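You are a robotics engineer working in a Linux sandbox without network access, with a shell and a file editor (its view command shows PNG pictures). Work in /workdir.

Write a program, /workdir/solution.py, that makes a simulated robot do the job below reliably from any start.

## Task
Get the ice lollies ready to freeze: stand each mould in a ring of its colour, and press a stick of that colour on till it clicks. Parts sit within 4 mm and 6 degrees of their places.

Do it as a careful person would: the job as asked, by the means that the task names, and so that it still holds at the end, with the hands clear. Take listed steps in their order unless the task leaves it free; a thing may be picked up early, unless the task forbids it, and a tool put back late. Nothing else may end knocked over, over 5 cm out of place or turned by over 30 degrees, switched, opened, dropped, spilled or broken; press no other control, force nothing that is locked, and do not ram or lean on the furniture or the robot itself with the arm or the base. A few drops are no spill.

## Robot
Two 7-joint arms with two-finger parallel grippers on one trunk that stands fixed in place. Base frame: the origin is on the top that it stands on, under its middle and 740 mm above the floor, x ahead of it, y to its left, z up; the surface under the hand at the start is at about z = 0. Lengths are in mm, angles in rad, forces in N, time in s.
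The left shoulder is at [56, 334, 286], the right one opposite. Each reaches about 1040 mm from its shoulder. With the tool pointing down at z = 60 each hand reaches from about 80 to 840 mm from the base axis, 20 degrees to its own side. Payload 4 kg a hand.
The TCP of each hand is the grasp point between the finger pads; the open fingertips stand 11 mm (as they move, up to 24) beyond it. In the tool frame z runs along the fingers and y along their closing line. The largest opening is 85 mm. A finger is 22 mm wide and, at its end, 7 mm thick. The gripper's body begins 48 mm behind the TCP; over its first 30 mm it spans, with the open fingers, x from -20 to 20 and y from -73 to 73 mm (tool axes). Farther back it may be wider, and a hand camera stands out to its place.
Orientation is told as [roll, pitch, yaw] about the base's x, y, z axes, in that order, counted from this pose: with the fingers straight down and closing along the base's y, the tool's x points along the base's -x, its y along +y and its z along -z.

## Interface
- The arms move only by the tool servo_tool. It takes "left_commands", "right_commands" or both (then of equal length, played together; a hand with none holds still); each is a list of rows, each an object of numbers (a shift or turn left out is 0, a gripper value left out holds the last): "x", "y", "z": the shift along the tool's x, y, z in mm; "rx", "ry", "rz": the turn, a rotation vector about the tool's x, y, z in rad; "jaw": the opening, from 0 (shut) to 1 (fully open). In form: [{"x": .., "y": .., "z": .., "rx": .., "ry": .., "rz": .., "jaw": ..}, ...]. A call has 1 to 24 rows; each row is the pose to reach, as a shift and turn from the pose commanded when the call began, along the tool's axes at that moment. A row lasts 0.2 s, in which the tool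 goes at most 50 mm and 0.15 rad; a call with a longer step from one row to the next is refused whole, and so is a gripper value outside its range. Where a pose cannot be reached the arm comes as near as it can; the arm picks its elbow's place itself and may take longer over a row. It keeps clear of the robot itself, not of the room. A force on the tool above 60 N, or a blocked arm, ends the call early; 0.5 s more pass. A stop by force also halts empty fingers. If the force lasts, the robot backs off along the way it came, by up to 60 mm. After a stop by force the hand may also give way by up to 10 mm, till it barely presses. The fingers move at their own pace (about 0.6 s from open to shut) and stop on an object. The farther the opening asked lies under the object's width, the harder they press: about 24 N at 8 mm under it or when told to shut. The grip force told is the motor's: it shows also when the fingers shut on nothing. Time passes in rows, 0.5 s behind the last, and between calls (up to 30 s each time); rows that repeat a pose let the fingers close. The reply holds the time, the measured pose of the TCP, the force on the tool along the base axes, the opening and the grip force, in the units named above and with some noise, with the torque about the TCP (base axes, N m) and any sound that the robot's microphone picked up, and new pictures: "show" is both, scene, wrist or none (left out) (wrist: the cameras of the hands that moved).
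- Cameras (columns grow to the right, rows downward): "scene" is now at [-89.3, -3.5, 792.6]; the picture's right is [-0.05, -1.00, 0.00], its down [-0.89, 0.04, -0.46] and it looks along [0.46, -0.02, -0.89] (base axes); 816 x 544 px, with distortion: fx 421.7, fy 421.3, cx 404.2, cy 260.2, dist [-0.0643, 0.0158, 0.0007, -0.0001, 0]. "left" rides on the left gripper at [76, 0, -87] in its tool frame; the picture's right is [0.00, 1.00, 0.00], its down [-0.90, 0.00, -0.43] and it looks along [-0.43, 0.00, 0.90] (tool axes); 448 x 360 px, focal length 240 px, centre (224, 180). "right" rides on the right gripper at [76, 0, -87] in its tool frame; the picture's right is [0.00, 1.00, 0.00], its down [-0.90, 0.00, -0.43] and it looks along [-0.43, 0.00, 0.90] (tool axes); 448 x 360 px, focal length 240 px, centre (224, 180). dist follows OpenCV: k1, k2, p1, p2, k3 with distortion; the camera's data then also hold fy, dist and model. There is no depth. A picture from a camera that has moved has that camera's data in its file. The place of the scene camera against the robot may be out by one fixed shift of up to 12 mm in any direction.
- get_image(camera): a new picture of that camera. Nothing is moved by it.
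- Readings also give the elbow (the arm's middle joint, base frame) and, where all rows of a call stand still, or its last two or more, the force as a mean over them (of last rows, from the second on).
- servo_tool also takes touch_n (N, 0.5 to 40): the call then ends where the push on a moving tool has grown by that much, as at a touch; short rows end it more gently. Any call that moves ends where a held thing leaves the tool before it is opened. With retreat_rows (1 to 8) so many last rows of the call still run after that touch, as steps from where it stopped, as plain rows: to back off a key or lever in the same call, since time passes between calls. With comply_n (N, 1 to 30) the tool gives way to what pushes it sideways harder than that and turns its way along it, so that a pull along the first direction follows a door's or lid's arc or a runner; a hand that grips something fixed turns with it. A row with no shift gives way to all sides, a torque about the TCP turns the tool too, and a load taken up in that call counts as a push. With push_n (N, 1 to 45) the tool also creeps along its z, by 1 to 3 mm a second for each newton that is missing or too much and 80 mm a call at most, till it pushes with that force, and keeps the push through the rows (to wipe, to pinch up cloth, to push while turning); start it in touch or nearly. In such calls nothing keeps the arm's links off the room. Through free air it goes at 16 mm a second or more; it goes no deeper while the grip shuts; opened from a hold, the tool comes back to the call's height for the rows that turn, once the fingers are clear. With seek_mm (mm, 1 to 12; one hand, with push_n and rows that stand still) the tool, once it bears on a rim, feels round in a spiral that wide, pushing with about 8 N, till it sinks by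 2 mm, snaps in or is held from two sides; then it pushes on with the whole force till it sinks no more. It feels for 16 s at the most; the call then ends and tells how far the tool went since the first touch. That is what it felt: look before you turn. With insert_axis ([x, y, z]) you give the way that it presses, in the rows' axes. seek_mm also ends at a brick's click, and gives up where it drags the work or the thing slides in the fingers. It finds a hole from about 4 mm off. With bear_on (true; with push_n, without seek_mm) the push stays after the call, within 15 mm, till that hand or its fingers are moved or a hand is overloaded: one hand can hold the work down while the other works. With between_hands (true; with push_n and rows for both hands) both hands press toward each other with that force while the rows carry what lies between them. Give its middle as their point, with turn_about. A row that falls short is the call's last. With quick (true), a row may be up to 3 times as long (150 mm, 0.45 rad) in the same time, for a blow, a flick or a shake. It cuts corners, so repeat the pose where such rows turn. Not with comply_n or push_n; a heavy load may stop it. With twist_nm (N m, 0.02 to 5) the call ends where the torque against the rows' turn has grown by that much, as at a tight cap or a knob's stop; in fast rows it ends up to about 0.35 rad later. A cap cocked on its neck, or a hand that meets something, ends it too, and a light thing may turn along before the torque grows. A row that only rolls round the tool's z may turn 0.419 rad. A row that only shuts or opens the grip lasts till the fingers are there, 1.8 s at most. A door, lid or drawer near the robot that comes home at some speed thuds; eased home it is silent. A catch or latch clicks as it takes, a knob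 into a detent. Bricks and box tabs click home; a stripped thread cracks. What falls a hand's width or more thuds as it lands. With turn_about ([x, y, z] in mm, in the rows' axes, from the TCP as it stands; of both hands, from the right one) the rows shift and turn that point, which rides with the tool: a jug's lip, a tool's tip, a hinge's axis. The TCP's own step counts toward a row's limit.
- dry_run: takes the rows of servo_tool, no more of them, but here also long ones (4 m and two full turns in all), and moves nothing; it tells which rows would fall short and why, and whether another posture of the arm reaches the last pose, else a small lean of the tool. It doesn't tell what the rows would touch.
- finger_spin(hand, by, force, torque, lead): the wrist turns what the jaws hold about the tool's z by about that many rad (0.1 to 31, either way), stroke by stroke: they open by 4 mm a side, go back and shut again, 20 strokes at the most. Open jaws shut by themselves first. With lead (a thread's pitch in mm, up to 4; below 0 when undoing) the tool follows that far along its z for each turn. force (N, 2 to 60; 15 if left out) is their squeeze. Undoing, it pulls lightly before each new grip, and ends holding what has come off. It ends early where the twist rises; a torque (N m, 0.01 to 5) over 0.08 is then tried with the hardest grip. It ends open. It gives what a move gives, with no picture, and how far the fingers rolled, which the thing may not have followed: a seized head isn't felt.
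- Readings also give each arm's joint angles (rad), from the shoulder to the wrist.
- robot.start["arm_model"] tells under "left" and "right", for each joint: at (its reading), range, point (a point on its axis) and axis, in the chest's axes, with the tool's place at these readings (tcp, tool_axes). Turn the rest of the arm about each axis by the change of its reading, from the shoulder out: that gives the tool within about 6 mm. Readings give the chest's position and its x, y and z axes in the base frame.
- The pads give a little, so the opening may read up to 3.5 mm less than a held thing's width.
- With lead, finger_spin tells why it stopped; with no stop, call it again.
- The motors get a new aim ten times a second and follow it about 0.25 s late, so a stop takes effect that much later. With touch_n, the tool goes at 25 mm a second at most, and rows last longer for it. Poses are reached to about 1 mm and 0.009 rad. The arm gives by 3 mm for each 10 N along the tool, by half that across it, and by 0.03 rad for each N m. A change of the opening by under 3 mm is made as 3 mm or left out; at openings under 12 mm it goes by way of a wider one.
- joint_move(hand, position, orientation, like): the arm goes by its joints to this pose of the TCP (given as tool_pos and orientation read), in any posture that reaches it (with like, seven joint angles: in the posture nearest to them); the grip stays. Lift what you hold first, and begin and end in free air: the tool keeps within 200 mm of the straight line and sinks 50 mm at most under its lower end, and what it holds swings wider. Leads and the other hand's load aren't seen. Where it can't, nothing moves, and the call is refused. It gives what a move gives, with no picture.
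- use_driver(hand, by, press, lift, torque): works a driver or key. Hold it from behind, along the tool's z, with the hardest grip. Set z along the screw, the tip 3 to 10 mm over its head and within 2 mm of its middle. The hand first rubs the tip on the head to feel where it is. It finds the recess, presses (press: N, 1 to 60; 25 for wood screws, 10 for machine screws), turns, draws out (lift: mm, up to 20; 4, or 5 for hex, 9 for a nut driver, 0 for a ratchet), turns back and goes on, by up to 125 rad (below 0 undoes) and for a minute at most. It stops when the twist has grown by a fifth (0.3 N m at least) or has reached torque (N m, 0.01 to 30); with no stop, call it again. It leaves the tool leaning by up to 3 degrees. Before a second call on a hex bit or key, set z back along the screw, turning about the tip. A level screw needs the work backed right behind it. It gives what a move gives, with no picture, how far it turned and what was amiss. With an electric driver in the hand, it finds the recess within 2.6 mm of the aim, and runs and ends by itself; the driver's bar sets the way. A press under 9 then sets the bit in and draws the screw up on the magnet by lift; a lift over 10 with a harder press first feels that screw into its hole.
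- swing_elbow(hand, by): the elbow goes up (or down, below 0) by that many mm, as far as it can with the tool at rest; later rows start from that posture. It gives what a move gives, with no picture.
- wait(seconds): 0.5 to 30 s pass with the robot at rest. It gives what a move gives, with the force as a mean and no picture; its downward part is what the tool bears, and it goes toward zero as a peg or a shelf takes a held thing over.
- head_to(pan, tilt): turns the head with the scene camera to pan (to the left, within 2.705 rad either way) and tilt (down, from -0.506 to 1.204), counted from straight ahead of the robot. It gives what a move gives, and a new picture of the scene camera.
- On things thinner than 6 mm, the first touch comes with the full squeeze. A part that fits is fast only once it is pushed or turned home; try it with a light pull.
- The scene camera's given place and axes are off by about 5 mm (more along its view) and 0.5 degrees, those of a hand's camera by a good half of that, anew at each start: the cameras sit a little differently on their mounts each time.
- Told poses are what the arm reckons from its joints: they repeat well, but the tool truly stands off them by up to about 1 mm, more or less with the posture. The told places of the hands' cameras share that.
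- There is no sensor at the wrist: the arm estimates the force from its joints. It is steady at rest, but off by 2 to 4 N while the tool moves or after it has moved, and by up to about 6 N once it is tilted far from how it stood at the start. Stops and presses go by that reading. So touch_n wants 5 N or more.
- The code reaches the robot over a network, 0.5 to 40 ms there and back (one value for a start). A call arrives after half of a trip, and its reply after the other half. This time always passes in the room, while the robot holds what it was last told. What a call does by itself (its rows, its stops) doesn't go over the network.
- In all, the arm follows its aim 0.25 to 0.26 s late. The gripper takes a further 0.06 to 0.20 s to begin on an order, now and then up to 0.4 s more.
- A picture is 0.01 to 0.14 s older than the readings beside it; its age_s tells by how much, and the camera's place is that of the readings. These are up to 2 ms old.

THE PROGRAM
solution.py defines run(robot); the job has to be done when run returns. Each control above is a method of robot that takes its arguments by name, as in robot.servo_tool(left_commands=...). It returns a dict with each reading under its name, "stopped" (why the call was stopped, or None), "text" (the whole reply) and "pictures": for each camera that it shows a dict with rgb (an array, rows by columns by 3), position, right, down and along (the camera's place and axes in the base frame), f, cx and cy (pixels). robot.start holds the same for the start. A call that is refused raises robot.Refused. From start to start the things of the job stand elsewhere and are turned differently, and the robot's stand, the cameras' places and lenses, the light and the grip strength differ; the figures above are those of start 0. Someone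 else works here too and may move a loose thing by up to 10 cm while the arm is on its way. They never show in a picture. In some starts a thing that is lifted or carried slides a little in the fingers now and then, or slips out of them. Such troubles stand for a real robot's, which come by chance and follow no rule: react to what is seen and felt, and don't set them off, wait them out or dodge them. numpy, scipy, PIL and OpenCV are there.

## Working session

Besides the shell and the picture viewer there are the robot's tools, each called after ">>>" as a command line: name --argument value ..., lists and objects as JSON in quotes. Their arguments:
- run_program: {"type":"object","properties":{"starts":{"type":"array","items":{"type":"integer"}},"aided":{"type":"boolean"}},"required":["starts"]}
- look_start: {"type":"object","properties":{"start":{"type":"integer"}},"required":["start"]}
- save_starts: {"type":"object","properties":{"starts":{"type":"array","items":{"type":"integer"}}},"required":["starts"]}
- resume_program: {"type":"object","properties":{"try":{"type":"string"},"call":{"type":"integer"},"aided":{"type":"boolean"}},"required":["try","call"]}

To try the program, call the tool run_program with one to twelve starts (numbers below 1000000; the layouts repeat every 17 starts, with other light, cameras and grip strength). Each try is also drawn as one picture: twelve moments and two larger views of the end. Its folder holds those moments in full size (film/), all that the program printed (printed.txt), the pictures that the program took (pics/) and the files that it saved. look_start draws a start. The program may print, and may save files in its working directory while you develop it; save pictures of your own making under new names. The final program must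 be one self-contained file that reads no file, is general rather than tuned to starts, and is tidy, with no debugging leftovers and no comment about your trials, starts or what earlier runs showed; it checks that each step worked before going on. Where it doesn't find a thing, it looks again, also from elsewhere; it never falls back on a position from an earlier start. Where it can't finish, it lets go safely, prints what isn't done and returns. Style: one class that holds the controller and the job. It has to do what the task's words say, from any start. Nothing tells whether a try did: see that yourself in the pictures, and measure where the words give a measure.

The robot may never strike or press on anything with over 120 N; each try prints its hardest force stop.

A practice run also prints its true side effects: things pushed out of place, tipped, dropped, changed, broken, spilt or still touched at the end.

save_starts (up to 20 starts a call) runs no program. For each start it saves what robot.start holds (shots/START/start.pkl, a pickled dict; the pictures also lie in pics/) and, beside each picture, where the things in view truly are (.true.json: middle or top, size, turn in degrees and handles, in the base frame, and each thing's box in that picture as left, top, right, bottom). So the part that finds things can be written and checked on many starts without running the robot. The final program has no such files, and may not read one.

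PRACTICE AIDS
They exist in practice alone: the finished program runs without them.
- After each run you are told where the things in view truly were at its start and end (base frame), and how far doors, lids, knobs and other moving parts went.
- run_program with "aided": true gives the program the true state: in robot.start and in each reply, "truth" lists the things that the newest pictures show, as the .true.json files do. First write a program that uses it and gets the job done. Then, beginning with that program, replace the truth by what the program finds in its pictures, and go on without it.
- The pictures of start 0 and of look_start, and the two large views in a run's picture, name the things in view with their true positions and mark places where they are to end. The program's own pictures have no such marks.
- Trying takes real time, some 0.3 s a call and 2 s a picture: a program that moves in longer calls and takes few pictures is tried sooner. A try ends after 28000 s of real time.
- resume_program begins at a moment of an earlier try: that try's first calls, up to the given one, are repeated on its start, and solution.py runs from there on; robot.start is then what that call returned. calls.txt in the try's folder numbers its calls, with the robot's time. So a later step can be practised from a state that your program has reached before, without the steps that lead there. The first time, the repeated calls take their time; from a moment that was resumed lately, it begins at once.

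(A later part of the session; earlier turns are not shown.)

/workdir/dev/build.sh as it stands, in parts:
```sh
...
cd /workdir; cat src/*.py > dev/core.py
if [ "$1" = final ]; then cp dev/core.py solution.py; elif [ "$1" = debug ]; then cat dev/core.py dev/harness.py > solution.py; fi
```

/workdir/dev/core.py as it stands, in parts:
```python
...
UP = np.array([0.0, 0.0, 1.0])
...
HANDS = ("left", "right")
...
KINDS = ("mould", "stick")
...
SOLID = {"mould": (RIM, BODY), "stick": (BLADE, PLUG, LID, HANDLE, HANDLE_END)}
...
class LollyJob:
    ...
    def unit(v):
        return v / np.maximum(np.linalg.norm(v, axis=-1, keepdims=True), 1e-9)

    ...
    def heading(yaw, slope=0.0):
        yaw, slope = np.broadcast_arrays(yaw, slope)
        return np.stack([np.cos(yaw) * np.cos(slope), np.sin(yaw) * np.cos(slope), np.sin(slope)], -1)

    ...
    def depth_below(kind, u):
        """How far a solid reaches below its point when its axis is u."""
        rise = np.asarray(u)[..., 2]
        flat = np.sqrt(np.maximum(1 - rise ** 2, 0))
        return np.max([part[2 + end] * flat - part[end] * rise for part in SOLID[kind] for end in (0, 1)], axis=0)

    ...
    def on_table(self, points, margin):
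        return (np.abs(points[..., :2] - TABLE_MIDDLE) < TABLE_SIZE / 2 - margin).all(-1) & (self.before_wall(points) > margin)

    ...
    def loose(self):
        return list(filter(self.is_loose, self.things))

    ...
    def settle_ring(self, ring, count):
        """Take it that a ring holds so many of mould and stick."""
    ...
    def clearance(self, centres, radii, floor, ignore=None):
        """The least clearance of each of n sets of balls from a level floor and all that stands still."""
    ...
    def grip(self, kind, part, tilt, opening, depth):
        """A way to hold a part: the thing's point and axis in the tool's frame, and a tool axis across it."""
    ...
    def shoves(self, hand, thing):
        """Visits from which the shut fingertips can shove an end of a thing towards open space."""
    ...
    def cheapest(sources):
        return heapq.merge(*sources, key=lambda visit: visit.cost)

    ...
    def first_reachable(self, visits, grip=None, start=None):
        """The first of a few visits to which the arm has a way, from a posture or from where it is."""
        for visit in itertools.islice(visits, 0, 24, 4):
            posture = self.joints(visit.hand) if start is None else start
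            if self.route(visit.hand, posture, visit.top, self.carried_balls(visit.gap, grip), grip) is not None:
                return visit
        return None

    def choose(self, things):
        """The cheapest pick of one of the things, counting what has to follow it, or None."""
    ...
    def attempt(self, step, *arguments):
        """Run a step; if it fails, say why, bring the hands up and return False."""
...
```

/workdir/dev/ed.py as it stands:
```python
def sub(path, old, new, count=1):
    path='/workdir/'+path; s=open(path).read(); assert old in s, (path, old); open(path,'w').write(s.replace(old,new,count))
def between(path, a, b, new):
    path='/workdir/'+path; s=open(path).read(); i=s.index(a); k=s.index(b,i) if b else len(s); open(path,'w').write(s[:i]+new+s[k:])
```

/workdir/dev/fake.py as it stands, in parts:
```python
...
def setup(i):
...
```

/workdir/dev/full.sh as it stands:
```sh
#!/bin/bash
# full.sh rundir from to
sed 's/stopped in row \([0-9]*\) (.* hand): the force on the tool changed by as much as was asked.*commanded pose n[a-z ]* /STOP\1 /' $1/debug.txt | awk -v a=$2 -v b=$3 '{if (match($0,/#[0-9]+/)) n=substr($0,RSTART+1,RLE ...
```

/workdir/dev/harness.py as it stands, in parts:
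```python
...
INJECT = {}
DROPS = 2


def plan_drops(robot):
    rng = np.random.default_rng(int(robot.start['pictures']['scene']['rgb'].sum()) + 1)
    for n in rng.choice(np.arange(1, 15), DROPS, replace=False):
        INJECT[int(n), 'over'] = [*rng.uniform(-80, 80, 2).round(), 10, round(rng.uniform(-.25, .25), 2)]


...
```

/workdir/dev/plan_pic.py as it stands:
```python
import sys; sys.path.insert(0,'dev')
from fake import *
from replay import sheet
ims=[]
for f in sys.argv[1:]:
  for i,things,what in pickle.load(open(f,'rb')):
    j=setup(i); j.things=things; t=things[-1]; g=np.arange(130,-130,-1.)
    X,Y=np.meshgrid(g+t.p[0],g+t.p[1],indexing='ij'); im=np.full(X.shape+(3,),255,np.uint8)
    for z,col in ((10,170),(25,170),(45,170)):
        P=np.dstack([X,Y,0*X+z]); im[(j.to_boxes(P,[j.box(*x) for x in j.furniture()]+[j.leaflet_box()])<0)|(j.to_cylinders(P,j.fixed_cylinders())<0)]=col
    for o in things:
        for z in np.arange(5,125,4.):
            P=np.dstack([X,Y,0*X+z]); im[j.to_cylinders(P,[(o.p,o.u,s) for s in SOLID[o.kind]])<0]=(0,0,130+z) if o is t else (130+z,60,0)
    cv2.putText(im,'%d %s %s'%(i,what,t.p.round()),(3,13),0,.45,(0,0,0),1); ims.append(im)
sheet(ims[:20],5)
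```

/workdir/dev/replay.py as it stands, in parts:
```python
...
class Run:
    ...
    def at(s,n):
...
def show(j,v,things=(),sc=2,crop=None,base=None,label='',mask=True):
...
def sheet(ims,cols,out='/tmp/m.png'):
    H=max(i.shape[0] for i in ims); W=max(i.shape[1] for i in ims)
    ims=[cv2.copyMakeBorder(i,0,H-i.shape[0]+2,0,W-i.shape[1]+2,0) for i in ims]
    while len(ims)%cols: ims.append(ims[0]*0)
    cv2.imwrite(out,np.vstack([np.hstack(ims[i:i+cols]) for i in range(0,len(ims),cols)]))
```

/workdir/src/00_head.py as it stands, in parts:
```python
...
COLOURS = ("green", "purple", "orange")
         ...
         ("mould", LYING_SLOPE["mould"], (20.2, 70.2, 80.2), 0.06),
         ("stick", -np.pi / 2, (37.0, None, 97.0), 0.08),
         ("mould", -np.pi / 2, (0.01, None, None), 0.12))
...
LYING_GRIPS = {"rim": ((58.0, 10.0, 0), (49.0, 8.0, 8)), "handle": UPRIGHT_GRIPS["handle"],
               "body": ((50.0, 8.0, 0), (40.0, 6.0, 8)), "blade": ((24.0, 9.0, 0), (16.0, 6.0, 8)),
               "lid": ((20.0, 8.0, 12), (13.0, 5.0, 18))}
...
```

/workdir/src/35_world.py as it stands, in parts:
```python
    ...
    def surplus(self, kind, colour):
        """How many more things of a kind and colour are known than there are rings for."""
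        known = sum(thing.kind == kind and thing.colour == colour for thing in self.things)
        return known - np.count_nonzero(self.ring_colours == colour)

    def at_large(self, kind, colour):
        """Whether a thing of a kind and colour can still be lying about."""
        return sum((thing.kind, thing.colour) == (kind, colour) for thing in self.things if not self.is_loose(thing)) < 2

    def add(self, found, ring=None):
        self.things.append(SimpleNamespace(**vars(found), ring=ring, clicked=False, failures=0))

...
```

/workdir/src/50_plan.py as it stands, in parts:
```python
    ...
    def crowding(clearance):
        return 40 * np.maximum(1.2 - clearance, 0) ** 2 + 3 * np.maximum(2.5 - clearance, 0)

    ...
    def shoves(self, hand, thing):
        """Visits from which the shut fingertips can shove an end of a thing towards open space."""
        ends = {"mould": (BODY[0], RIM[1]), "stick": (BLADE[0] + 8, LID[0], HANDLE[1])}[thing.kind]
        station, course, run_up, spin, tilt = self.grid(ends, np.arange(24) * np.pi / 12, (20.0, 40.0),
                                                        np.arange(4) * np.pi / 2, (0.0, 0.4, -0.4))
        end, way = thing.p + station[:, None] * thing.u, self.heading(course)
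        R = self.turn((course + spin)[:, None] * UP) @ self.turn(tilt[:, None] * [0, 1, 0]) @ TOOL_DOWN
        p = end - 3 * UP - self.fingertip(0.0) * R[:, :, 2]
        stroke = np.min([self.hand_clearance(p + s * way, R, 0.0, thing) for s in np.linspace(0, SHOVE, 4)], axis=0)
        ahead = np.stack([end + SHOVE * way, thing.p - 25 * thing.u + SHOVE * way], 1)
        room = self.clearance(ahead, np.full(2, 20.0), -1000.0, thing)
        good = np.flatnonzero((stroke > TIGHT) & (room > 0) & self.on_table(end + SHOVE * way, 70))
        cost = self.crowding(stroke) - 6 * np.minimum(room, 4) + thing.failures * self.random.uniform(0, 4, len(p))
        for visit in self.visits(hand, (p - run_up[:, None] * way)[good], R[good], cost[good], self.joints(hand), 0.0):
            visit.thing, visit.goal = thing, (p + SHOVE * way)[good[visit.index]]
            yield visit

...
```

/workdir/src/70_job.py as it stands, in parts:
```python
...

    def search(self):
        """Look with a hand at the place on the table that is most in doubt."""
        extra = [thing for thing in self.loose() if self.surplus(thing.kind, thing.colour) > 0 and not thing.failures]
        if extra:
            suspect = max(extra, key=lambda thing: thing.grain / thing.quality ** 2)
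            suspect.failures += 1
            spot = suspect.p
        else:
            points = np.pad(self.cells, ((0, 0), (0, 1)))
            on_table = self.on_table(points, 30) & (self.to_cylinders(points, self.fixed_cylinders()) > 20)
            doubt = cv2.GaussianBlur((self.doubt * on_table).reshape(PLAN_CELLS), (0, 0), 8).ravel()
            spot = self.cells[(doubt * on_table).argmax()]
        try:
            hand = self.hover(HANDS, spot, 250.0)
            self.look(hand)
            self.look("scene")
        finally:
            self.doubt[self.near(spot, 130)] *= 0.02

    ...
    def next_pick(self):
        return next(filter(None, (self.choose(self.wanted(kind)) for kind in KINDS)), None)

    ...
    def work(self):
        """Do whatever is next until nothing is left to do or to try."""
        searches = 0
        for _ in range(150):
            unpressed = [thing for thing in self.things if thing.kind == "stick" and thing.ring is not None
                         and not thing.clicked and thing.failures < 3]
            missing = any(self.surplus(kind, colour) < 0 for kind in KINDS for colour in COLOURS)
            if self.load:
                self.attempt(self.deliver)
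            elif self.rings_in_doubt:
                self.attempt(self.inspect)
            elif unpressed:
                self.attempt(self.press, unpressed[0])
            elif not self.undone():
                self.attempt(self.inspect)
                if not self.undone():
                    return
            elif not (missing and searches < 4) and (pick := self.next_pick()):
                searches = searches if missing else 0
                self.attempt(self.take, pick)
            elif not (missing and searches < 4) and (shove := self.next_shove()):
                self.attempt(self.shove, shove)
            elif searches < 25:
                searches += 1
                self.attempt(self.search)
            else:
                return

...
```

View /tmp/m.png

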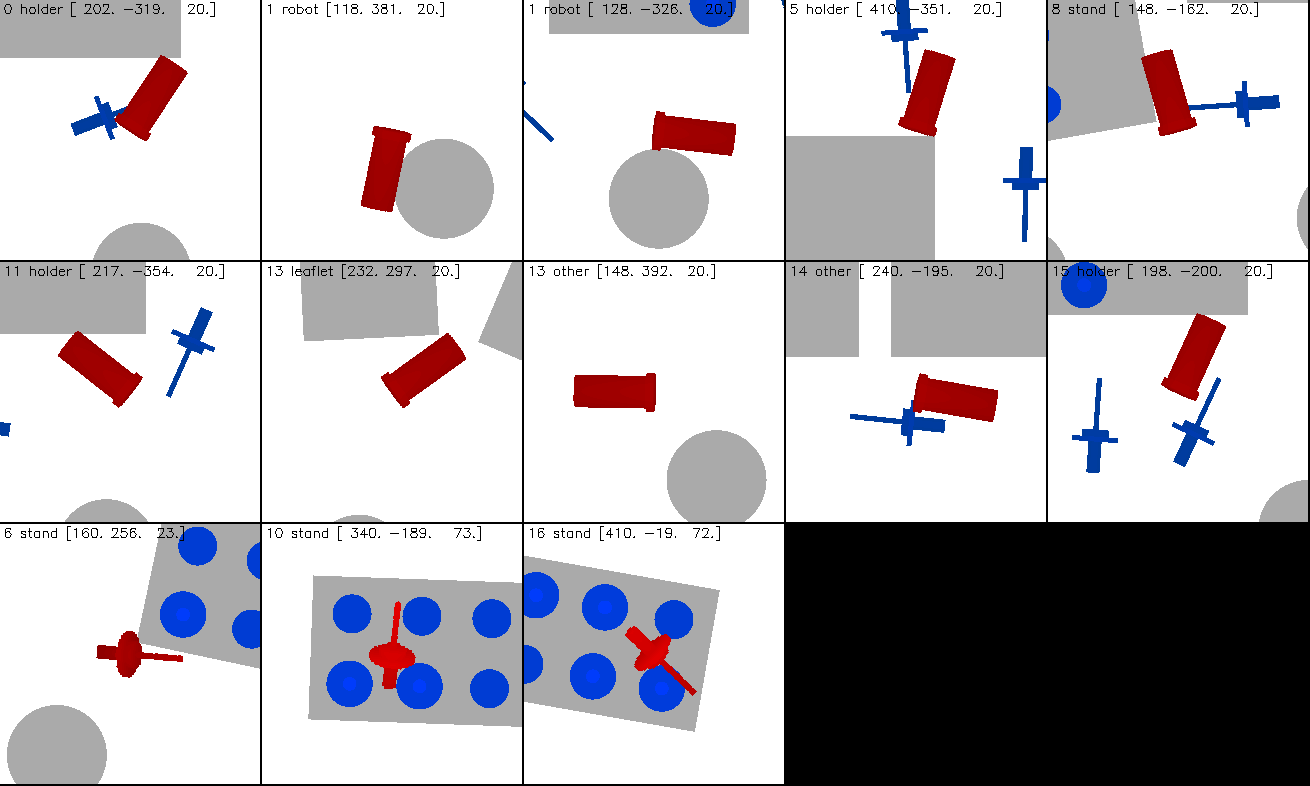

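```bash
cd /workdir && cat > dev/mc2.py <<'EOF'
"""Things that fall near where they started: how often can they not be picked (or shoved)?"""
import sys; sys.path.insert(0,'dev')
from fake import *
import collections
rng=np.random.default_rng(int(sys.argv[2])); N=int(sys.argv[1]); kind=sys.argv[3]; out=[]; fails=[]
for i in range(17):
    j=setup(i)
    for h in HANDS: j.attempt(j.park,h)
    base=j.things
    for k in range(N):
        own=[t for t in base if t.kind==kind]; me=own[rng.integers(len(own))]; j.things=[]
        ring0=np.flatnonzero(j.ring_colours==me.colour)[0]
        for ring in range(6):
            j.settle_ring(ring,(0 if ring==ring0 else 1) if kind=='mould' else (1 if ring==ring0 else 2))
        if kind=='mould': j.things+=[t for t in base if t.kind=='stick']
        slope=.104 if kind=='mould' else rng.choice([0,.32,-.48])
        while True:
            u=j.heading(rng.uniform(0,6.283),slope); p=np.append(me.p[:2]+rng.normal(0,40,2),j.depth_below(kind,u)); way=j.heading(rng.uniform(0,6.283))
            S=np.array([(s,r0+(r1-r0)*(s-a)/(b-a)) for a,b,r0,r1 in SOLID[kind] for s in np.linspace(a,b,5)])
            side=j.unit(np.cross(u,UP)); up=np.cross(side,u); ang=np.arange(12)*np.pi/6
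            loc=(S[:,0,None,None]*u+S[:,1,None,None]*(np.cos(ang)[:,None]*side+np.sin(ang)[:,None]*up)).reshape(-1,3)
            P=p+np.arange(0,rng.uniform(1,150),1.)[:,None]*way
            c=j.clearance(P[:,None]+loc,np.zeros(len(loc)),-1000.)*4+2
            p=P[np.argmax(c<0) if (c<0).any() else -1]
            if c[0]>0 and j.on_table(p,40): break
        t=SimpleNamespace(kind=kind,colour=me.colour,p=p,u=u,ring=None,clicked=False,failures=0,grain=1,quality=1,view=None); j.things.append(t)
        t0=time.time(); pk=j.choose([t]); sh=None if pk else j.first_reachable(j.cheapest(j.shoves(h,t) for h in HANDS))
        res=pk.grip.part if pk else 'shove' if sh else 'NONE'
        out.append(res)
        if res=='NONE': fails.append((i,j.things,'')); print(i,kind,p.round(),u.round(2),'%.1fs'%(time.time()-t0),flush=True)
print(collections.Counter(out)); pickle.dump(fails,open('/tmp/fails2_%s.pkl'%kind,'wb'))
EOF
timeout 575 python3 dev/mc2.py 10 1 stick > /tmp/f1.txt 2>&1 & timeout 575 python3 dev/mc2.py 14 2 mould > /tmp/f2.txt 2>&1; wait; cat /tmp/f1.txt /tmp/f2.txt; python3 dev/plan_pic.py /tmp/fails2_mould.pkl /tmp/fails2_stick.pkl
```

```text
Counter({'handle': 81, 'blade': 72, 'lid': 17})
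8 mould [121. 371.  20.] [ 0.89 -0.45  0.1 ] 0.5s
Counter({'rim': 186, 'body': 38, 'shove': 13, 'NONE': 1})
```

View /tmp/m.png

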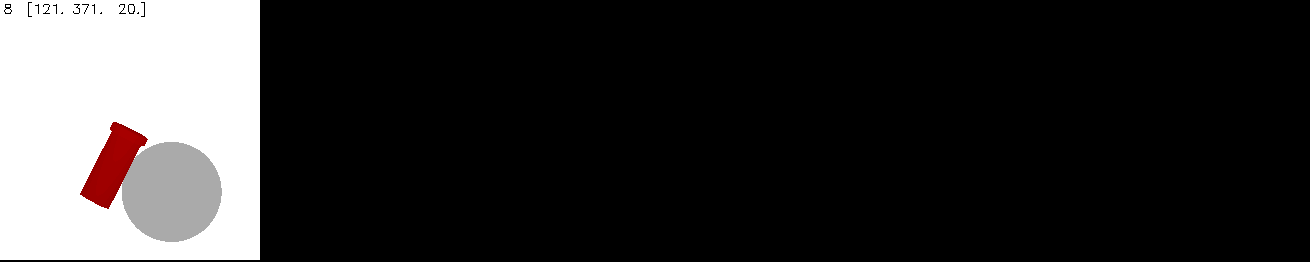

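```bash
cd /workdir && dev/full.sh runs/013_start24 170 330 | cut -c1-185 | awk 'NR<14 || NR>75'
```

```text
    #171 t256 servo_tool r {'touch_n': 6.0} p[122.8 -160.1 31.4] F[-4.2 0.0 2.6] gap 36.5/0  
    #172 t257 servo_tool r {} p[122.9 -160.1 31.5] F[-4.0 -0.2 2.7] gap 14.0/26  
== #173 t259 deliver 
  #177 grip dp[0.2 -0.0 1.7] du -0.1deg  before ERR [0.1 -0.9 0.5] 0deg
  #177 ring 3 reads None
  #177 aim ring 3 cost 7.3 goal[500.6 -208.3 85.0] seat[0.0 0.0 0.0] ERR [-1.4 -0.3 0.0] 0deg standERR [-0.3 0.9] -0.1 held ERR [0.9 -1.4 -0.8] 0deg
  INJECT over [np.float64(-66.0), np.float64(-12.0), 10, -0.1]
    #179 t268 servo_tool r {} p[426.8 -216.0 277.7] F[-1.6 0.8 3.4] gap 69.9/0  ['heard: thud']
    #180 t270 servo_tool r {} p[426.8 -215.9 277.7] F[-1.7 0.8 3.3] gap 0.0/21  
deliver: the orange stick is not in the fingers
    #181 t272 servo_tool r {} p[426.8 -215.9 277.7] F[-1.8 0.8 3.2] gap 21.9/0  
== #181 t272 inspect 
  #183 ring 0 reads 1
  #268 ring 5 reads 1
  #268 aim ring 5 cost 13.0 goal[362.5 -195.1 85.0] seat[-0.3 -0.4 0.0] ERR [1.5 -0.1 0.0] 0deg standERR [1.0 -0.1] 0.1 held ERR [1.4 0.8 -0.4] -1deg
  #271 grip dp[-0.2 -0.0 0.1] du -0.3deg  before ERR [1.0 0.3 -0.9] 0deg
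  #271 ring 5 reads None
  #271 aim ring 5 cost 13.0 goal[363.1 -194.8 85.0] seat[0.0 0.0 0.0] ERR [2.1 0.2 0.0] 0deg standERR [1.3 -0.2] 0.1 held ERR [1.1 0.4 -0.9] 0deg
    #273 t422 servo_tool l {'touch_n': 7.0} p[356.2 -197.8 120.0] F[-1.2 2.3 0.2] gap 13.5/26 STOP17 ['heard: snap']
    #274 t423 servo_tool l {} p[356.4 -197.5 120.8] F[-1.2 2.6 0.4] gap 36.5/0  
  #276 ring 5 reads 2
== #278 t425 take 
  pick right handle b-30 gap 36 roll 0.00 cl 1.7 cost 20.6 green stick p[126 -451 23] u[-0.97 -0.26 0.01] q0.70 g1.0 f0 ERR [0.7 2.5 -0.2] -1deg
    #279 t427 servo_tool r {} p[369.1 -472.9 436.1] F[-1.8 1.2 0.6] gap 36.5/0  
  #282 aim green stick p[126 -452 23] u[-0.96 -0.26 0.01] q0.94 g1.0 f1 ERR [0.7 2.4 -0.3] -0deg holderERR [-0.7 1.6] -0.4
  #285 aim green stick p[126 -452 23] u[-0.96 -0.26 0.01] q0.93 g0.7 f1 ERR [0.8 2.1 -0.3] -0deg holderERR [-0.0 1.6] -0.3
    #287 t440 servo_tool r {'touch_n': 6.0} p[91.9 -461.2 29.0] F[-0.1 2.2 -1.8] gap 36.5/0  
    #288 t441 servo_tool r {} p[91.9 -461.1 29.0] F[-0.1 2.1 -2.1] gap 14.0/26  
== #289 t443 deliver 
  #294 grip dp[0.4 -0.0 0.5] du -0.0deg  before ERR [-0.3 -0.3 0.2] 0deg
  #294 ring 4 reads None
  #294 aim ring 4 cost 9.2 goal[432.3 -201.5 85.0] seat[0.0 0.0 0.0] ERR [1.3 1.5 0.0] 0deg standERR [1.1 0.3] -0.1 held ERR [-0.3 -0.3 -0.5] 0deg
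  #297 right NEW orange stick p[509 -339 23] u[-0.11 -0.99 0.01] q0.90 g1.4 f0 ERR [-11.5 1.4 -0.1] -0deg
  #297 grip dp[0.2 -0.0 -0.0] du -0.5deg  before ERR [-0.3 -0.7 -1.1] -1deg
  #297 ring 4 reads None
  #297 aim ring 4 cost 9.2 goal[432.0 -201.5 85.0] seat[0.0 0.0 0.0] ERR [0.0 -0.5 -2.0] -18deg standERR [0.8 0.3] -0.2 held ERR [-0.3 -0.4 -1.2] -0deg
    #299 t464 servo_tool r {'touch_n': 7.0} p[431.8 -195.2 184.1] F[-1.7 1.0 3.0] gap 14.0/26 STOP4 
deliver: the stick does not go into its mould
== #300 t465 deliver 
  #302 right NEW orange stick p[553 -342 23] u[-0.08 -1.00 -0.00] q0.91 g1.7 f0 ERR [-1.4 1.3 0.0] 0deg
  #302 right GONE orange stick p[483 -217 73] u[0.85 0.32 -0.43] q0.61 g1.1 f0 ERR [-82.2 111.8 54.5] 25deg
  #302 right GONE orange stick p[509 -339 23] u[-0.11 -0.99 0.01] q0.90 g1.4 f0 ERR [-44.5 4.4 -0.1] -0deg
  #302 grip dp[0.1 0.0 0.1] du -0.1deg  before ERR [-0.4 -0.7 -0.4] 0deg
  #302 ring 4 reads 1
  #302 aim ring 4 cost 4.3 goal[431.4 -205.6 85.3] seat[-0.4 -4.3 0.3] ERR [-0.6 -4.6 -1.7] -18deg standERR [0.6 0.5] -0.2 held ERR [-0.4 -0.7 -0.5] 0deg
  #305 grip dp[0.0 0.0 -0.1] du -0.3deg  before ERR [-0.1 -0.1 -1.4] 0deg
  #305 ring 4 reads None
  #305 aim ring 4 cost 4.3 goal[431.6 -201.2 85.0] seat[0.0 0.0 0.0] ERR [-0.4 -0.2 -2.0] -18deg standERR [0.4 0.6] -0.2 held ERR [-0.1 0.0 -1.3] 1deg
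    #307 t475 servo_tool r {'touch_n': 7.0} p[431.2 -194.9 131.6] F[-2.7 1.2 2.4] gap 14.0/26 STOP14 
    #308 t492 servo_tool r {'push_n': 20.0, 'seek_mm': 8.0, 'insert_axis': [0.5127291207217914, 3.060395523266656e-17, 0.8585504346069937]} p[435.7 -198.2 125.9] F[-1.4 3.6 6.9] gap 13.
deliver: the stick does not go into its mould
== #309 t493 deliver 
    #314 t505 servo_tool r {'touch_n': 6.0} p[325.1 124.9 29.3] F[-1.4 -2.1 -1.8] gap 13.5/26  
    #315 t506 servo_tool r {} p[325.0 125.0 29.4] F[-1.3 -1.8 -1.6] gap 58.3/0  
== #317 t508 take 
  pick left blade b-110 gap 24 roll -0.25 cl 1.0 cost 41.9 orange stick p[318 -338 23] u[0.93 -0.38 0.01] q0.92 g1.3 f0 ERR [-0.9 2.1 -0.4] -1deg
    #318 t511 servo_tool l {} p[369.1 472.5 436.5] F[-1.4 -0.3 0.5] gap 23.5/0  
  #322 aim orange stick p[319 -339 23] u[0.93 -0.37 0.00] q0.92 g1.1 f1 ERR [0.0 1.1 -0.2] -0deg holderERR [-0.5 1.8] -0.1
  #325 aim orange stick p[319 -340 23] u[0.93 -0.37 0.00] q0.90 g0.8 f1 ERR [0.5 0.4 -0.1] -0deg holderERR [-0.5 1.8] -0.1
    #327 t526 servo_tool l {'touch_n': 6.0} p[291.7 -324.8 37.2] F[-1.2 -0.8 0.0] gap 23.5/0  
    #328 t528 servo_tool l {} p[291.7 -324.8 37.1] F[-1.2 -0.8 0.0] gap 6.8/25  
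== #329 t529 deliver 
```

```bash
cd /workdir && cat > /tmp/h.py <<'EOF'
import sys; sys.path.insert(0,'dev')
from replay import *
ims=[]
r=Run('013_start24'); print([n for n in r.views if n>180])
for n in (183,209,278,294,297,302,305,311,317):
    n=min(r.views,key=lambda m:abs(m-n))
    j,v,T=r.at(n); L=[t for t in j.loose() if np.linalg.norm(t.p[:2]-j.stand[:2])<200]
    im=show(j,v,L,sc=1,label='#%d'%(n),mask=False) if v.camera!='scene' else show(j,v,L,sc=2.2,crop=(np.append(j.stand[:2],50),82),label='#%d'%(n),mask=False)
    ims.append(im)
    print(n,[(t['name'],t['centre'],t['tilt']) for t in T if t['name'][-5:] in KINDS and t['tilt']>1 and t['centre'][2]>30])
sheet(ims,3)
EOF
python3 /tmp/h.py
```

```text
[183, 185, 186, 189, 192, 199, 202, 207, 209, 213, 216, 223, 226, 231, 233, 236, 239, 244, 250, 257, 260, 268, 271, 276, 278, 282, 285, 294, 297, 302, 305, 310, 317, 322, 325, 330, 336, 341, 344, 351, 354, 359, 361, 365, 368, 374, 377, 382, 384, 387, 390, 399, 402, 407, 409, 412, 415, 418]
183 [('orange lolly stick', [435.0, -227.0, 85.0], 26)]
209 [('orange lolly stick', [435.0, -227.0, 85.0], 26)]
278 [('orange lolly stick', [435.0, -227.0, 85.0], 26)]
294 [('orange lolly stick', [435.0, -227.0, 85.0], 26)]
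297 [('green lolly mould', [432.0, -201.0, 47.0], 18)]
302 [('green lolly mould', [432.0, -201.0, 47.0], 18)]
305 [('green lolly mould', [432.0, -201.0, 47.0], 18)]
310 [('green lolly stick', [435.0, -205.0, 182.0], 2)]
317 []
```

View /tmp/m.png

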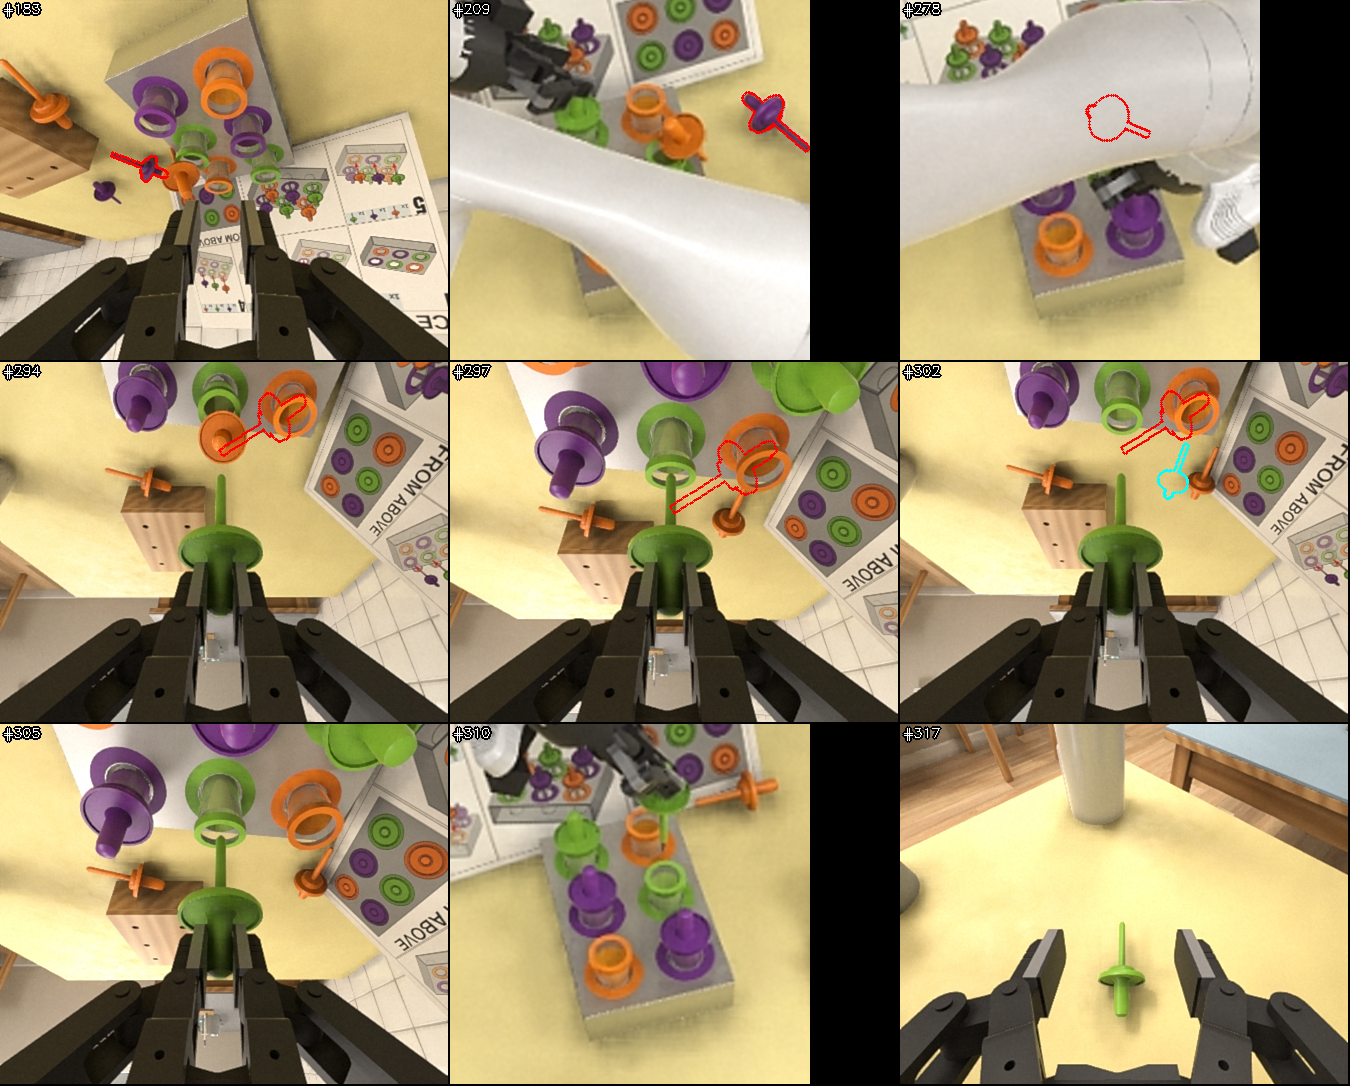

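```bash
cd /workdir && cat > /tmp/e.py <<'EOF'
import sys; sys.path.insert(0,'/workdir/dev')
from ed import *
sub('src/00_head.py','''         ("stick", -np.pi / 2,''','''         ("stick", np.pi / 2, (None, 90.0, None), 0.06),
         ("stick", -np.pi / 2,''')
sub('src/50_plan.py','(0.0, 0.4, -0.4))','(0.0, 0.4, -0.4, 0.8, -0.8))')
sub('src/50_plan.py','''        cost = self.crowding(stroke) - 6 * np.minimum(room, 4) + thing.failures * self.random.uniform(0, 4, len(p))''',
'''        cost = self.crowding(stroke) - 6 * np.minimum(room, 4) + 8 * tilt ** 2
        cost += thing.failures * self.random.uniform(0, 4, len(p))''')
between('src/70_job.py','''    def search(self''','''            points = np.pad(''','''    def search(self):
        """Look with a hand at a thing that may have been mistaken, or else at the place that is most in doubt."""
        suspects = [thing for thing in self.loose() if not thing.examined
                    and (self.surplus(thing.kind, thing.colour) > 0 or not self.missing())]
        if suspects:
            suspect = max(suspects, key=lambda thing: thing.grain / thing.quality ** 2)
            suspect.examined, spot = True, suspect.p
        else:
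''')
sub('src/35_world.py','clicked=False, failures=0))','clicked=False, examined=False, failures=0))')
sub('src/35_world.py','''    def at_large(''','''    def missing(self):
        return any(self.surplus(kind, colour) < 0 for kind in KINDS for colour in COLOURS)

    def at_large(''')
sub('src/70_job.py','''            missing = any(self.surplus(kind, colour) < 0 for kind in KINDS for colour in COLOURS)
''','''            look_first = self.missing() and searches < 4
''')
sub('src/70_job.py','''            elif not (missing and searches < 4) and (pick := self.next_pick()):
                searches = searches if missing else 0''','''            elif not look_first and (pick := self.next_pick()):
                searches = searches if self.missing() else 0''')
sub('src/70_job.py','not (missing and searches < 4) and (shove','not look_first and (shove')
sub('src/70_job.py','elif searches < 25:','elif searches < (30 if self.missing() else 10):')
sub('dev/harness.py','''DROPS = 2
''','''DROPS = 1
LYING_GRIPS['lid'] = ((20.0, 8.0, -12), (13.0, 5.0, 0))
''')
sub('dev/harness.py','np.arange(1, 15), DROPS','np.arange(7, 15), DROPS')
sub('dev/harness.py','rng.uniform(-80, 80, 2)','rng.uniform(-60, 60, 2)')
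EOF
python3 /tmp/e.py; sed -i 's/clicked=False,failures=0/clicked=False,examined=False,failures=0/' dev/fake.py dev/mc.py dev/mc2.py; dev/build.sh debug; python3 dev/fake.py 0
```

```text
0 n 12 undone [] [] relaid 2 least 0.93 sim 414 hops 52 worst 32 cpu 31
```

>>> run_program --starts '[20,28,22,35,38,40]' --aided true

```text
start 20: the program ran to its end; ended at 542 s after 346 calls; force stops 0; side effects: none; picture: runs/015_start20/film.png
truly, at the start (base frame, mm): lolly stand middle [300.0, 50.0, 25.0], turned -90.0 degrees; green lolly mould middle [417.0, 151.0, 40.0], turned 91.0 degrees; purple lolly mould middle [154.0, 334.0, 40.0], turned -30.0 degrees; orange lolly mould middle [238.0, 357.0, 40.0], turned -178.0 degrees; orange lolly mould middle [154.0, 137.0, 40.0], turned -119.0 degrees; green lolly mould middle [424.0, 229.0, 40.0], turned -44.0 degrees; purple lolly mould middle [353.0, 288.0, 40.0], turned 25.0 degrees; green lolly stick middle [433.0, -81.0, 23.0], turned -112.0 degrees; purple lolly stick middle [531.0, -152.0, 23.0], turned -143.0 degrees; orange lolly stick middle [253.0, -151.0, 56.0], turned -88.0 degrees; orange lolly stick middle [101.0, -157.0, 23.0], turned -142.0 degrees; green lolly stick middle [473.0, -346.0, 23.0], turned -149.0 degrees; purple lolly stick middle [256.0, -215.0, 56.0], turned -88.0 degrees; stick holder middle [291.0, -214.0, 30.0], turned -88.0 degrees; leaflet middle [607.0, 134.0, 133.0], turned -84.0 degrees
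truly, at the end (base frame, mm): lolly stand middle [300.0, 50.0, 25.0], turned -90.0 degrees; green lolly mould middle [266.0, 120.0, 45.0], turned 77.0 degrees; purple lolly mould middle [265.0, 49.0, 45.0], turned -135.0 degrees; orange lolly mould middle [266.0, -20.0, 45.0], turned -163.0 degrees; orange lolly mould middle [336.0, 119.0, 45.0], turned -163.0 degrees; green lolly mould middle [334.0, 50.0, 45.0], turned -74.0 degrees; purple lolly mould middle [335.0, -19.0, 45.0], turned -20.0 degrees; green lolly stick middle [266.0, 120.0, 74.0], turned -132.0 degrees; purple lolly stick middle [265.0, 49.0, 74.0], turned -129.0 degrees; orange lolly stick middle [266.0, -20.0, 74.0], turned -73.0 degrees; orange lolly stick middle [336.0, 119.0, 74.0], turned 62.0 degrees; green lolly stick middle [334.0, 50.0, 74.0], turned -151.0 degrees; purple lolly stick middle [335.0, -19.0, 74.0], turned -73.0 degrees
END t 542 calls 346 pics 89 real 550 cpu 92

start 28: the program ran to its end; ended at 1219 s after 724 calls; force stops 0; side effects: none; picture: runs/015_start28/film.png
truly, at the start (base frame, mm): lolly stand middle [410.0, -51.0, 25.0], turned -169.0 degrees; green lolly mould middle [289.0, 243.0, 40.0], turned 145.0 degrees; purple lolly mould middle [448.0, 309.0, 40.0], turned 174.0 degrees; orange lolly mould middle [192.0, 237.0, 40.0], turned 134.0 degrees; orange lolly mould middle [403.0, 142.0, 40.0], turned 8.0 degrees; green lolly mould middle [314.0, 420.0, 40.0], turned 162.0 degrees; purple lolly mould middle [361.0, 211.0, 40.0], turned -20.0 degrees; green lolly stick middle [186.0, -186.0, 23.0], turned 82.0 degrees; purple lolly stick middle [379.0, -462.0, 23.0], turned 102.0 degrees; orange lolly stick middle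 [217.0, 12.0, 23.0], turned -46.0 degrees; orange lolly stick middle [524.0, -361.0, 23.0], turned 170.0 degrees; green lolly stick middle [256.0, -411.0, 23.0], turned 156.0 degrees; purple lolly stick middle [73.0, -183.0, 23.0], turned 17.0 degrees; stick holder middle [340.0, -270.0, 30.0], turned -90.0 degrees; leaflet middle [688.0, 11.0, 133.0], turned -95.0 degrees
truly, at the end (base frame, mm): lolly stand middle [410.0, -51.0, 25.0], turned -169.0 degrees; green lolly mould middle [417.0, -85.0, 45.0], turned 26.0 degrees; purple lolly mould middle [347.0, -99.0, 45.0], turned 31.0 degrees; orange lolly mould middle [486.0, -72.0, 45.0], turned 87.0 degrees; orange lolly mould middle [335.0, -28.0, 45.0], turned 10.0 degrees; green lolly mould middle [473.0, -3.0, 45.0], turned 87.0 degrees; purple lolly mould middle [403.0, -15.0, 45.0], turned -50.0 degrees; green lolly stick middle [417.0, -85.0, 74.0], turned -173.0 degrees; purple lolly stick middle [403.0, -15.0, 74.0], turned -8.0 degrees; orange lolly stick middle [335.0, -28.0, 74.0], turned 131.0 degrees; orange lolly stick middle [486.0, -72.0, 74.0], turned -28.0 degrees; green lolly stick middle [473.0, -3.0, 74.0], turned -166.0 degrees; purple lolly stick middle [347.0, -99.0, 74.0], turned 92.0 degrees
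END t 1219 calls 724 pics 187 real 1124 cpu 191

start 22: the program ran to its end; ended at 1131 s after 697 calls; force stops 0; side effects: none; picture: runs/015_start22/film.png
truly, at the start (base frame, mm): lolly stand middle [451.0, -28.0, 25.0], turned 161.0 degrees; green lolly mould middle [525.0, 348.0, 40.0], turned -107.0 degrees; purple lolly mould middle [190.0, 399.0, 40.0], turned 91.0 degrees; orange lolly mould middle [451.0, 173.0, 40.0], turned 58.0 degrees; orange lolly mould middle [317.0, 170.0, 40.0], turned -123.0 degrees; green lolly mould middle [397.0, 312.0, 40.0], turned 162.0 degrees; purple lolly mould middle [288.0, 311.0, 40.0], turned -42.0 degrees; green lolly stick middle [214.0, -146.0, 23.0], turned 121.0 degrees; purple lolly stick middle [346.0, -460.0, 23.0], turned 179.0 degrees; orange lolly stick middle [176.0, -260.0, 23.0], turned -171.0 degrees; orange lolly stick middle [495.0, -340.0, 23.0], turned -176.0 degrees; green lolly stick middle [150.0, -358.0, 23.0], turned -91.0 degrees; purple lolly stick middle [215.0, 4.0, 23.0], turned 39.0 degrees; stick holder middle [340.0, -270.0, 30.0], turned -90.0 degrees; leaflet middle [711.0, 30.0, 133.0], turned -89.0 degrees
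truly, at the end (base frame, mm): lolly stand middle [451.0, -28.0, 25.0], turned 161.0 degrees; green lolly mould middle [529.0, -19.0, 45.0], turned -152.0 degrees; purple lolly mould middle [373.0, -38.0, 45.0], turned 76.0 degrees; orange lolly mould middle [397.0, 29.0, 45.0], turned 43.0 degrees; orange lolly mould middle [506.0, -84.0, 45.0], turned 60.0 degrees; green lolly mould middle [440.0, -60.0, 45.0], turned 75.0 degrees; purple lolly mould middle [462.0, 6.0, 45.0], turned -91.0 degrees; green lolly stick middle [446.0, 138.0, 23.0], turned 135.0 degrees; purple lolly stick middle [462.0, 6.0, 74.0], turned -130.0 degrees; orange lolly stick middle [397.0, 29.0, 74.0], turned -136.0 degrees; orange lolly stick middle [506.0, -84.0, 74.0], turned -133.0 degrees; green lolly stick middle [440.0, -60.0, 74.0], turned -166.0 degrees; purple lolly stick middle [373.0, -38.0, 74.0], turned 102.0 degrees
Not done: one green mould has no stick clicked on
END t 1130 calls 697 pics 185 real 1061 cpu 175

start 35: the program ran to its end; ended at 843 s after 509 calls; force stops 0; side effects: none; picture: runs/015_start35/film.png
truly, at the start (base frame, mm): lolly stand middle [300.0, -50.0, 25.0], turned -90.0 degrees; green lolly mould middle [472.0, 309.0, 40.0], turned 136.0 degrees; purple lolly mould middle [350.0, 305.0, 40.0], turned 32.0 degrees; orange lolly mould middle [141.0, 31.0, 40.0], turned 4.0 degrees; orange lolly mould middle [284.0, 165.0, 40.0], turned 123.0 degrees; green lolly mould middle [177.0, 313.0, 40.0], turned -134.0 degrees; purple lolly mould middle [159.0, 239.0, 40.0], turned 159.0 degrees; green lolly stick middle [255.0, -384.0, 56.0], turned -90.0 degrees; purple lolly stick middle [151.0, -189.0, 23.0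], turned -134.0 degrees; orange lolly stick middle [32.0, -156.0, 23.0], turned -144.0 degrees; orange lolly stick middle [467.0, -333.0, 23.0], turned 52.0 degrees; green lolly stick middle [270.0, -475.0, 18.0], turned -93.0 degrees; purple lolly stick middle [414.0, -217.0, 23.0], turned 126.0 degrees; leaflet middle [614.0, -10.0, 133.0], turned -82.0 degrees; stick holder middle [290.0, -320.0, 30.0], turned -90.0 degrees
truly, at the end (base frame, mm): lolly stand middle [300.0, -50.0, 25.0], turned -90.0 degrees; green lolly mould middle [334.0, -50.0, 45.0], turned 91.0 degrees; purple lolly mould middle [334.0, -120.0, 45.0], turned -12.0 degrees; orange lolly mould middle [266.0, -121.0, 45.0], turned 35.0 degrees; orange lolly mould middle [335.0, 20.0, 45.0], turned 94.0 degrees; green lolly mould middle [266.0, 21.0, 45.0], turned -135.0 degrees; purple lolly mould middle [266.0, -50.0, 45.0], turned 159.0 degrees; green lolly stick middle [335.0, -50.0, 74.0], turned -90.0 degrees; purple lolly stick middle [266.0, -50.0, 74.0], turned 107.0 degrees; orange lolly stick middle [266.0, -121.0, 74.0], turned 179.0 degrees; orange lolly stick middle [335.0, 20.0, 74.0], turned -166.0 degrees; green lolly stick middle [265.0, 21.0, 74.0], turned 2.0 degrees; purple lolly stick middle [334.0, -120.0, 74.0], turned 19.0 degrees
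END t 843 calls 509 pics 130 real 815 cpu 152

start 38: the program ran to its end; ended at 903 s after 519 calls; force stops 0; side effects: none; picture: runs/015_start38/film.png
truly, at the start (base frame, mm): lolly stand middle [439.0, 132.0, 25.0], turned -175.0 degrees; green lolly mould middle [356.0, 446.0, 40.0], turned -32.0 degrees; purple lolly mould middle [435.0, 276.0, 40.0], turned -43.0 degrees; orange lolly mould middle [192.0, 140.0, 40.0], turned -37.0 degrees; orange lolly mould middle [243.0, 481.0, 40.0], turned -172.0 degrees; green lolly mould middle [335.0, 330.0, 40.0], turned -48.0 degrees; purple lolly mould middle [250.0, 354.0, 40.0], turned -62.0 degrees; green lolly stick middle [386.0, -347.0, 23.0], turned 174.0 degrees; purple lolly stick middle [467.0, -57.0, 23.0], turned -123.0 degrees; orange lolly stick middle [220.0, -104.0, 23.0], turned -37.0 degrees; orange lolly stick middle [144.0, 41.0, 23.0], turned 19.0 degrees; green lolly stick middle [124.0, -220.0, 23.0], turned -40.0 degrees; purple lolly stick middle [305.0, -170.0, 56.0], turned -90.0 degrees; stick holder middle [340.0, -170.0, 30.0], turned -90.0 degrees; leaflet middle [681.0, 171.0, 133.0], turned -93.0 degrees
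truly, at the end (base frame, mm): lolly stand middle [439.0, 132.0, 25.0], turned -175.0 degrees; green lolly mould middle [506.0, 174.0, 45.0], turned -78.0 degrees; purple lolly mould middle [437.0, 167.0, 45.0], turned -58.0 degrees; orange lolly mould middle [367.0, 159.0, 45.0], turned -52.0 degrees; orange lolly mould middle [514.0, 103.0, 45.0], turned 113.0 degrees; green lolly mould middle [443.0, 97.0, 45.0], turned -70.0 degrees; purple lolly mould middle [373.0, 90.0, 45.0], turned -91.0 degrees; green lolly stick middle [443.0, 97.0, 74.0], turned -126.0 degrees; purple lolly stick middle [437.0, 167.0, 74.0], turned 165.0 degrees; orange lolly stick middle [367.0, 159.0, 74.0], turned -161.0 degrees; orange lolly stick middle [514.0, 103.0, 74.0], turned -102.0 degrees; green lolly stick middle [506.0, 174.0, 74.0], turned 163.0 degrees; purple lolly stick middle [373.0, 90.0, 74.0], turned -41.0 degrees
END t 903 calls 519 pics 131 real 882 cpu 161

start 40: the program ran to its end; ended at 785 s after 476 calls; force stops 0; side effects: none; picture: runs/015_start40/film.png
truly, at the start (base frame, mm): lolly stand middle [220.0, 128.0, 25.0], turned -102.0 degrees; green lolly mould middle [488.0, 417.0, 40.0], turned 88.0 degrees; purple lolly mould middle [213.0, 342.0, 40.0], turned 103.0 degrees; orange lolly mould middle [450.0, 208.0, 40.0], turned -32.0 degrees; orange lolly mould middle [409.0, 489.0, 40.0], turned 70.0 degrees; green lolly mould middle [354.0, 317.0, 40.0], turned 150.0 degrees; purple lolly mould middle [416.0, 332.0, 40.0], turned 88.0 degrees; green lolly stick middle [185.0, -69.0, 23.0], turned -148.0 degrees; purple lolly stick middle [434.0, 50.0, 23.0], turned 16.0 degrees; orange lolly stick middle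 [305.0, -141.0, 56.0], turned -90.0 degrees; orange lolly stick middle [172.0, -258.0, 23.0], turned -133.0 degrees; green lolly stick middle [492.0, -39.0, 23.0], turned 174.0 degrees; purple lolly stick middle [511.0, -269.0, 23.0], turned 74.0 degrees; stick holder middle [340.0, -205.0, 30.0], turned -90.0 degrees; leaflet middle [660.0, 43.0, 133.0], turned -90.0 degrees
truly, at the end (base frame, mm): lolly stand middle [220.0, 128.0, 25.0], turned -102.0 degrees; green lolly mould middle [199.0, 204.0, 45.0], turned 148.0 degrees; purple lolly mould middle [186.0, 136.0, 45.0], turned 103.0 degrees; orange lolly mould middle [268.0, 190.0, 45.0], turned -17.0 degrees; orange lolly mould middle [171.0, 66.0, 45.0], turned -3.0 degrees; green lolly mould middle [255.0, 122.0, 45.0], turned 104.0 degrees; purple lolly mould middle [240.0, 53.0, 45.0], turned 28.0 degrees; green lolly stick middle [255.0, 122.0, 74.0], turned -86.0 degrees; purple lolly stick middle [240.0, 53.0, 74.0], turned 153.0 degrees; orange lolly stick middle [171.0, 66.0, 74.0], turned -45.0 degrees; orange lolly stick middle [268.0, 190.0, 74.0], turned 44.0 degrees; green lolly stick middle [199.0, 204.0, 74.0], turned -59.0 degrees; purple lolly stick middle [186.0, 136.0, 74.0], turned -121.0 degrees
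END t 785 calls 476 pics 119 real 770 cpu 120
```

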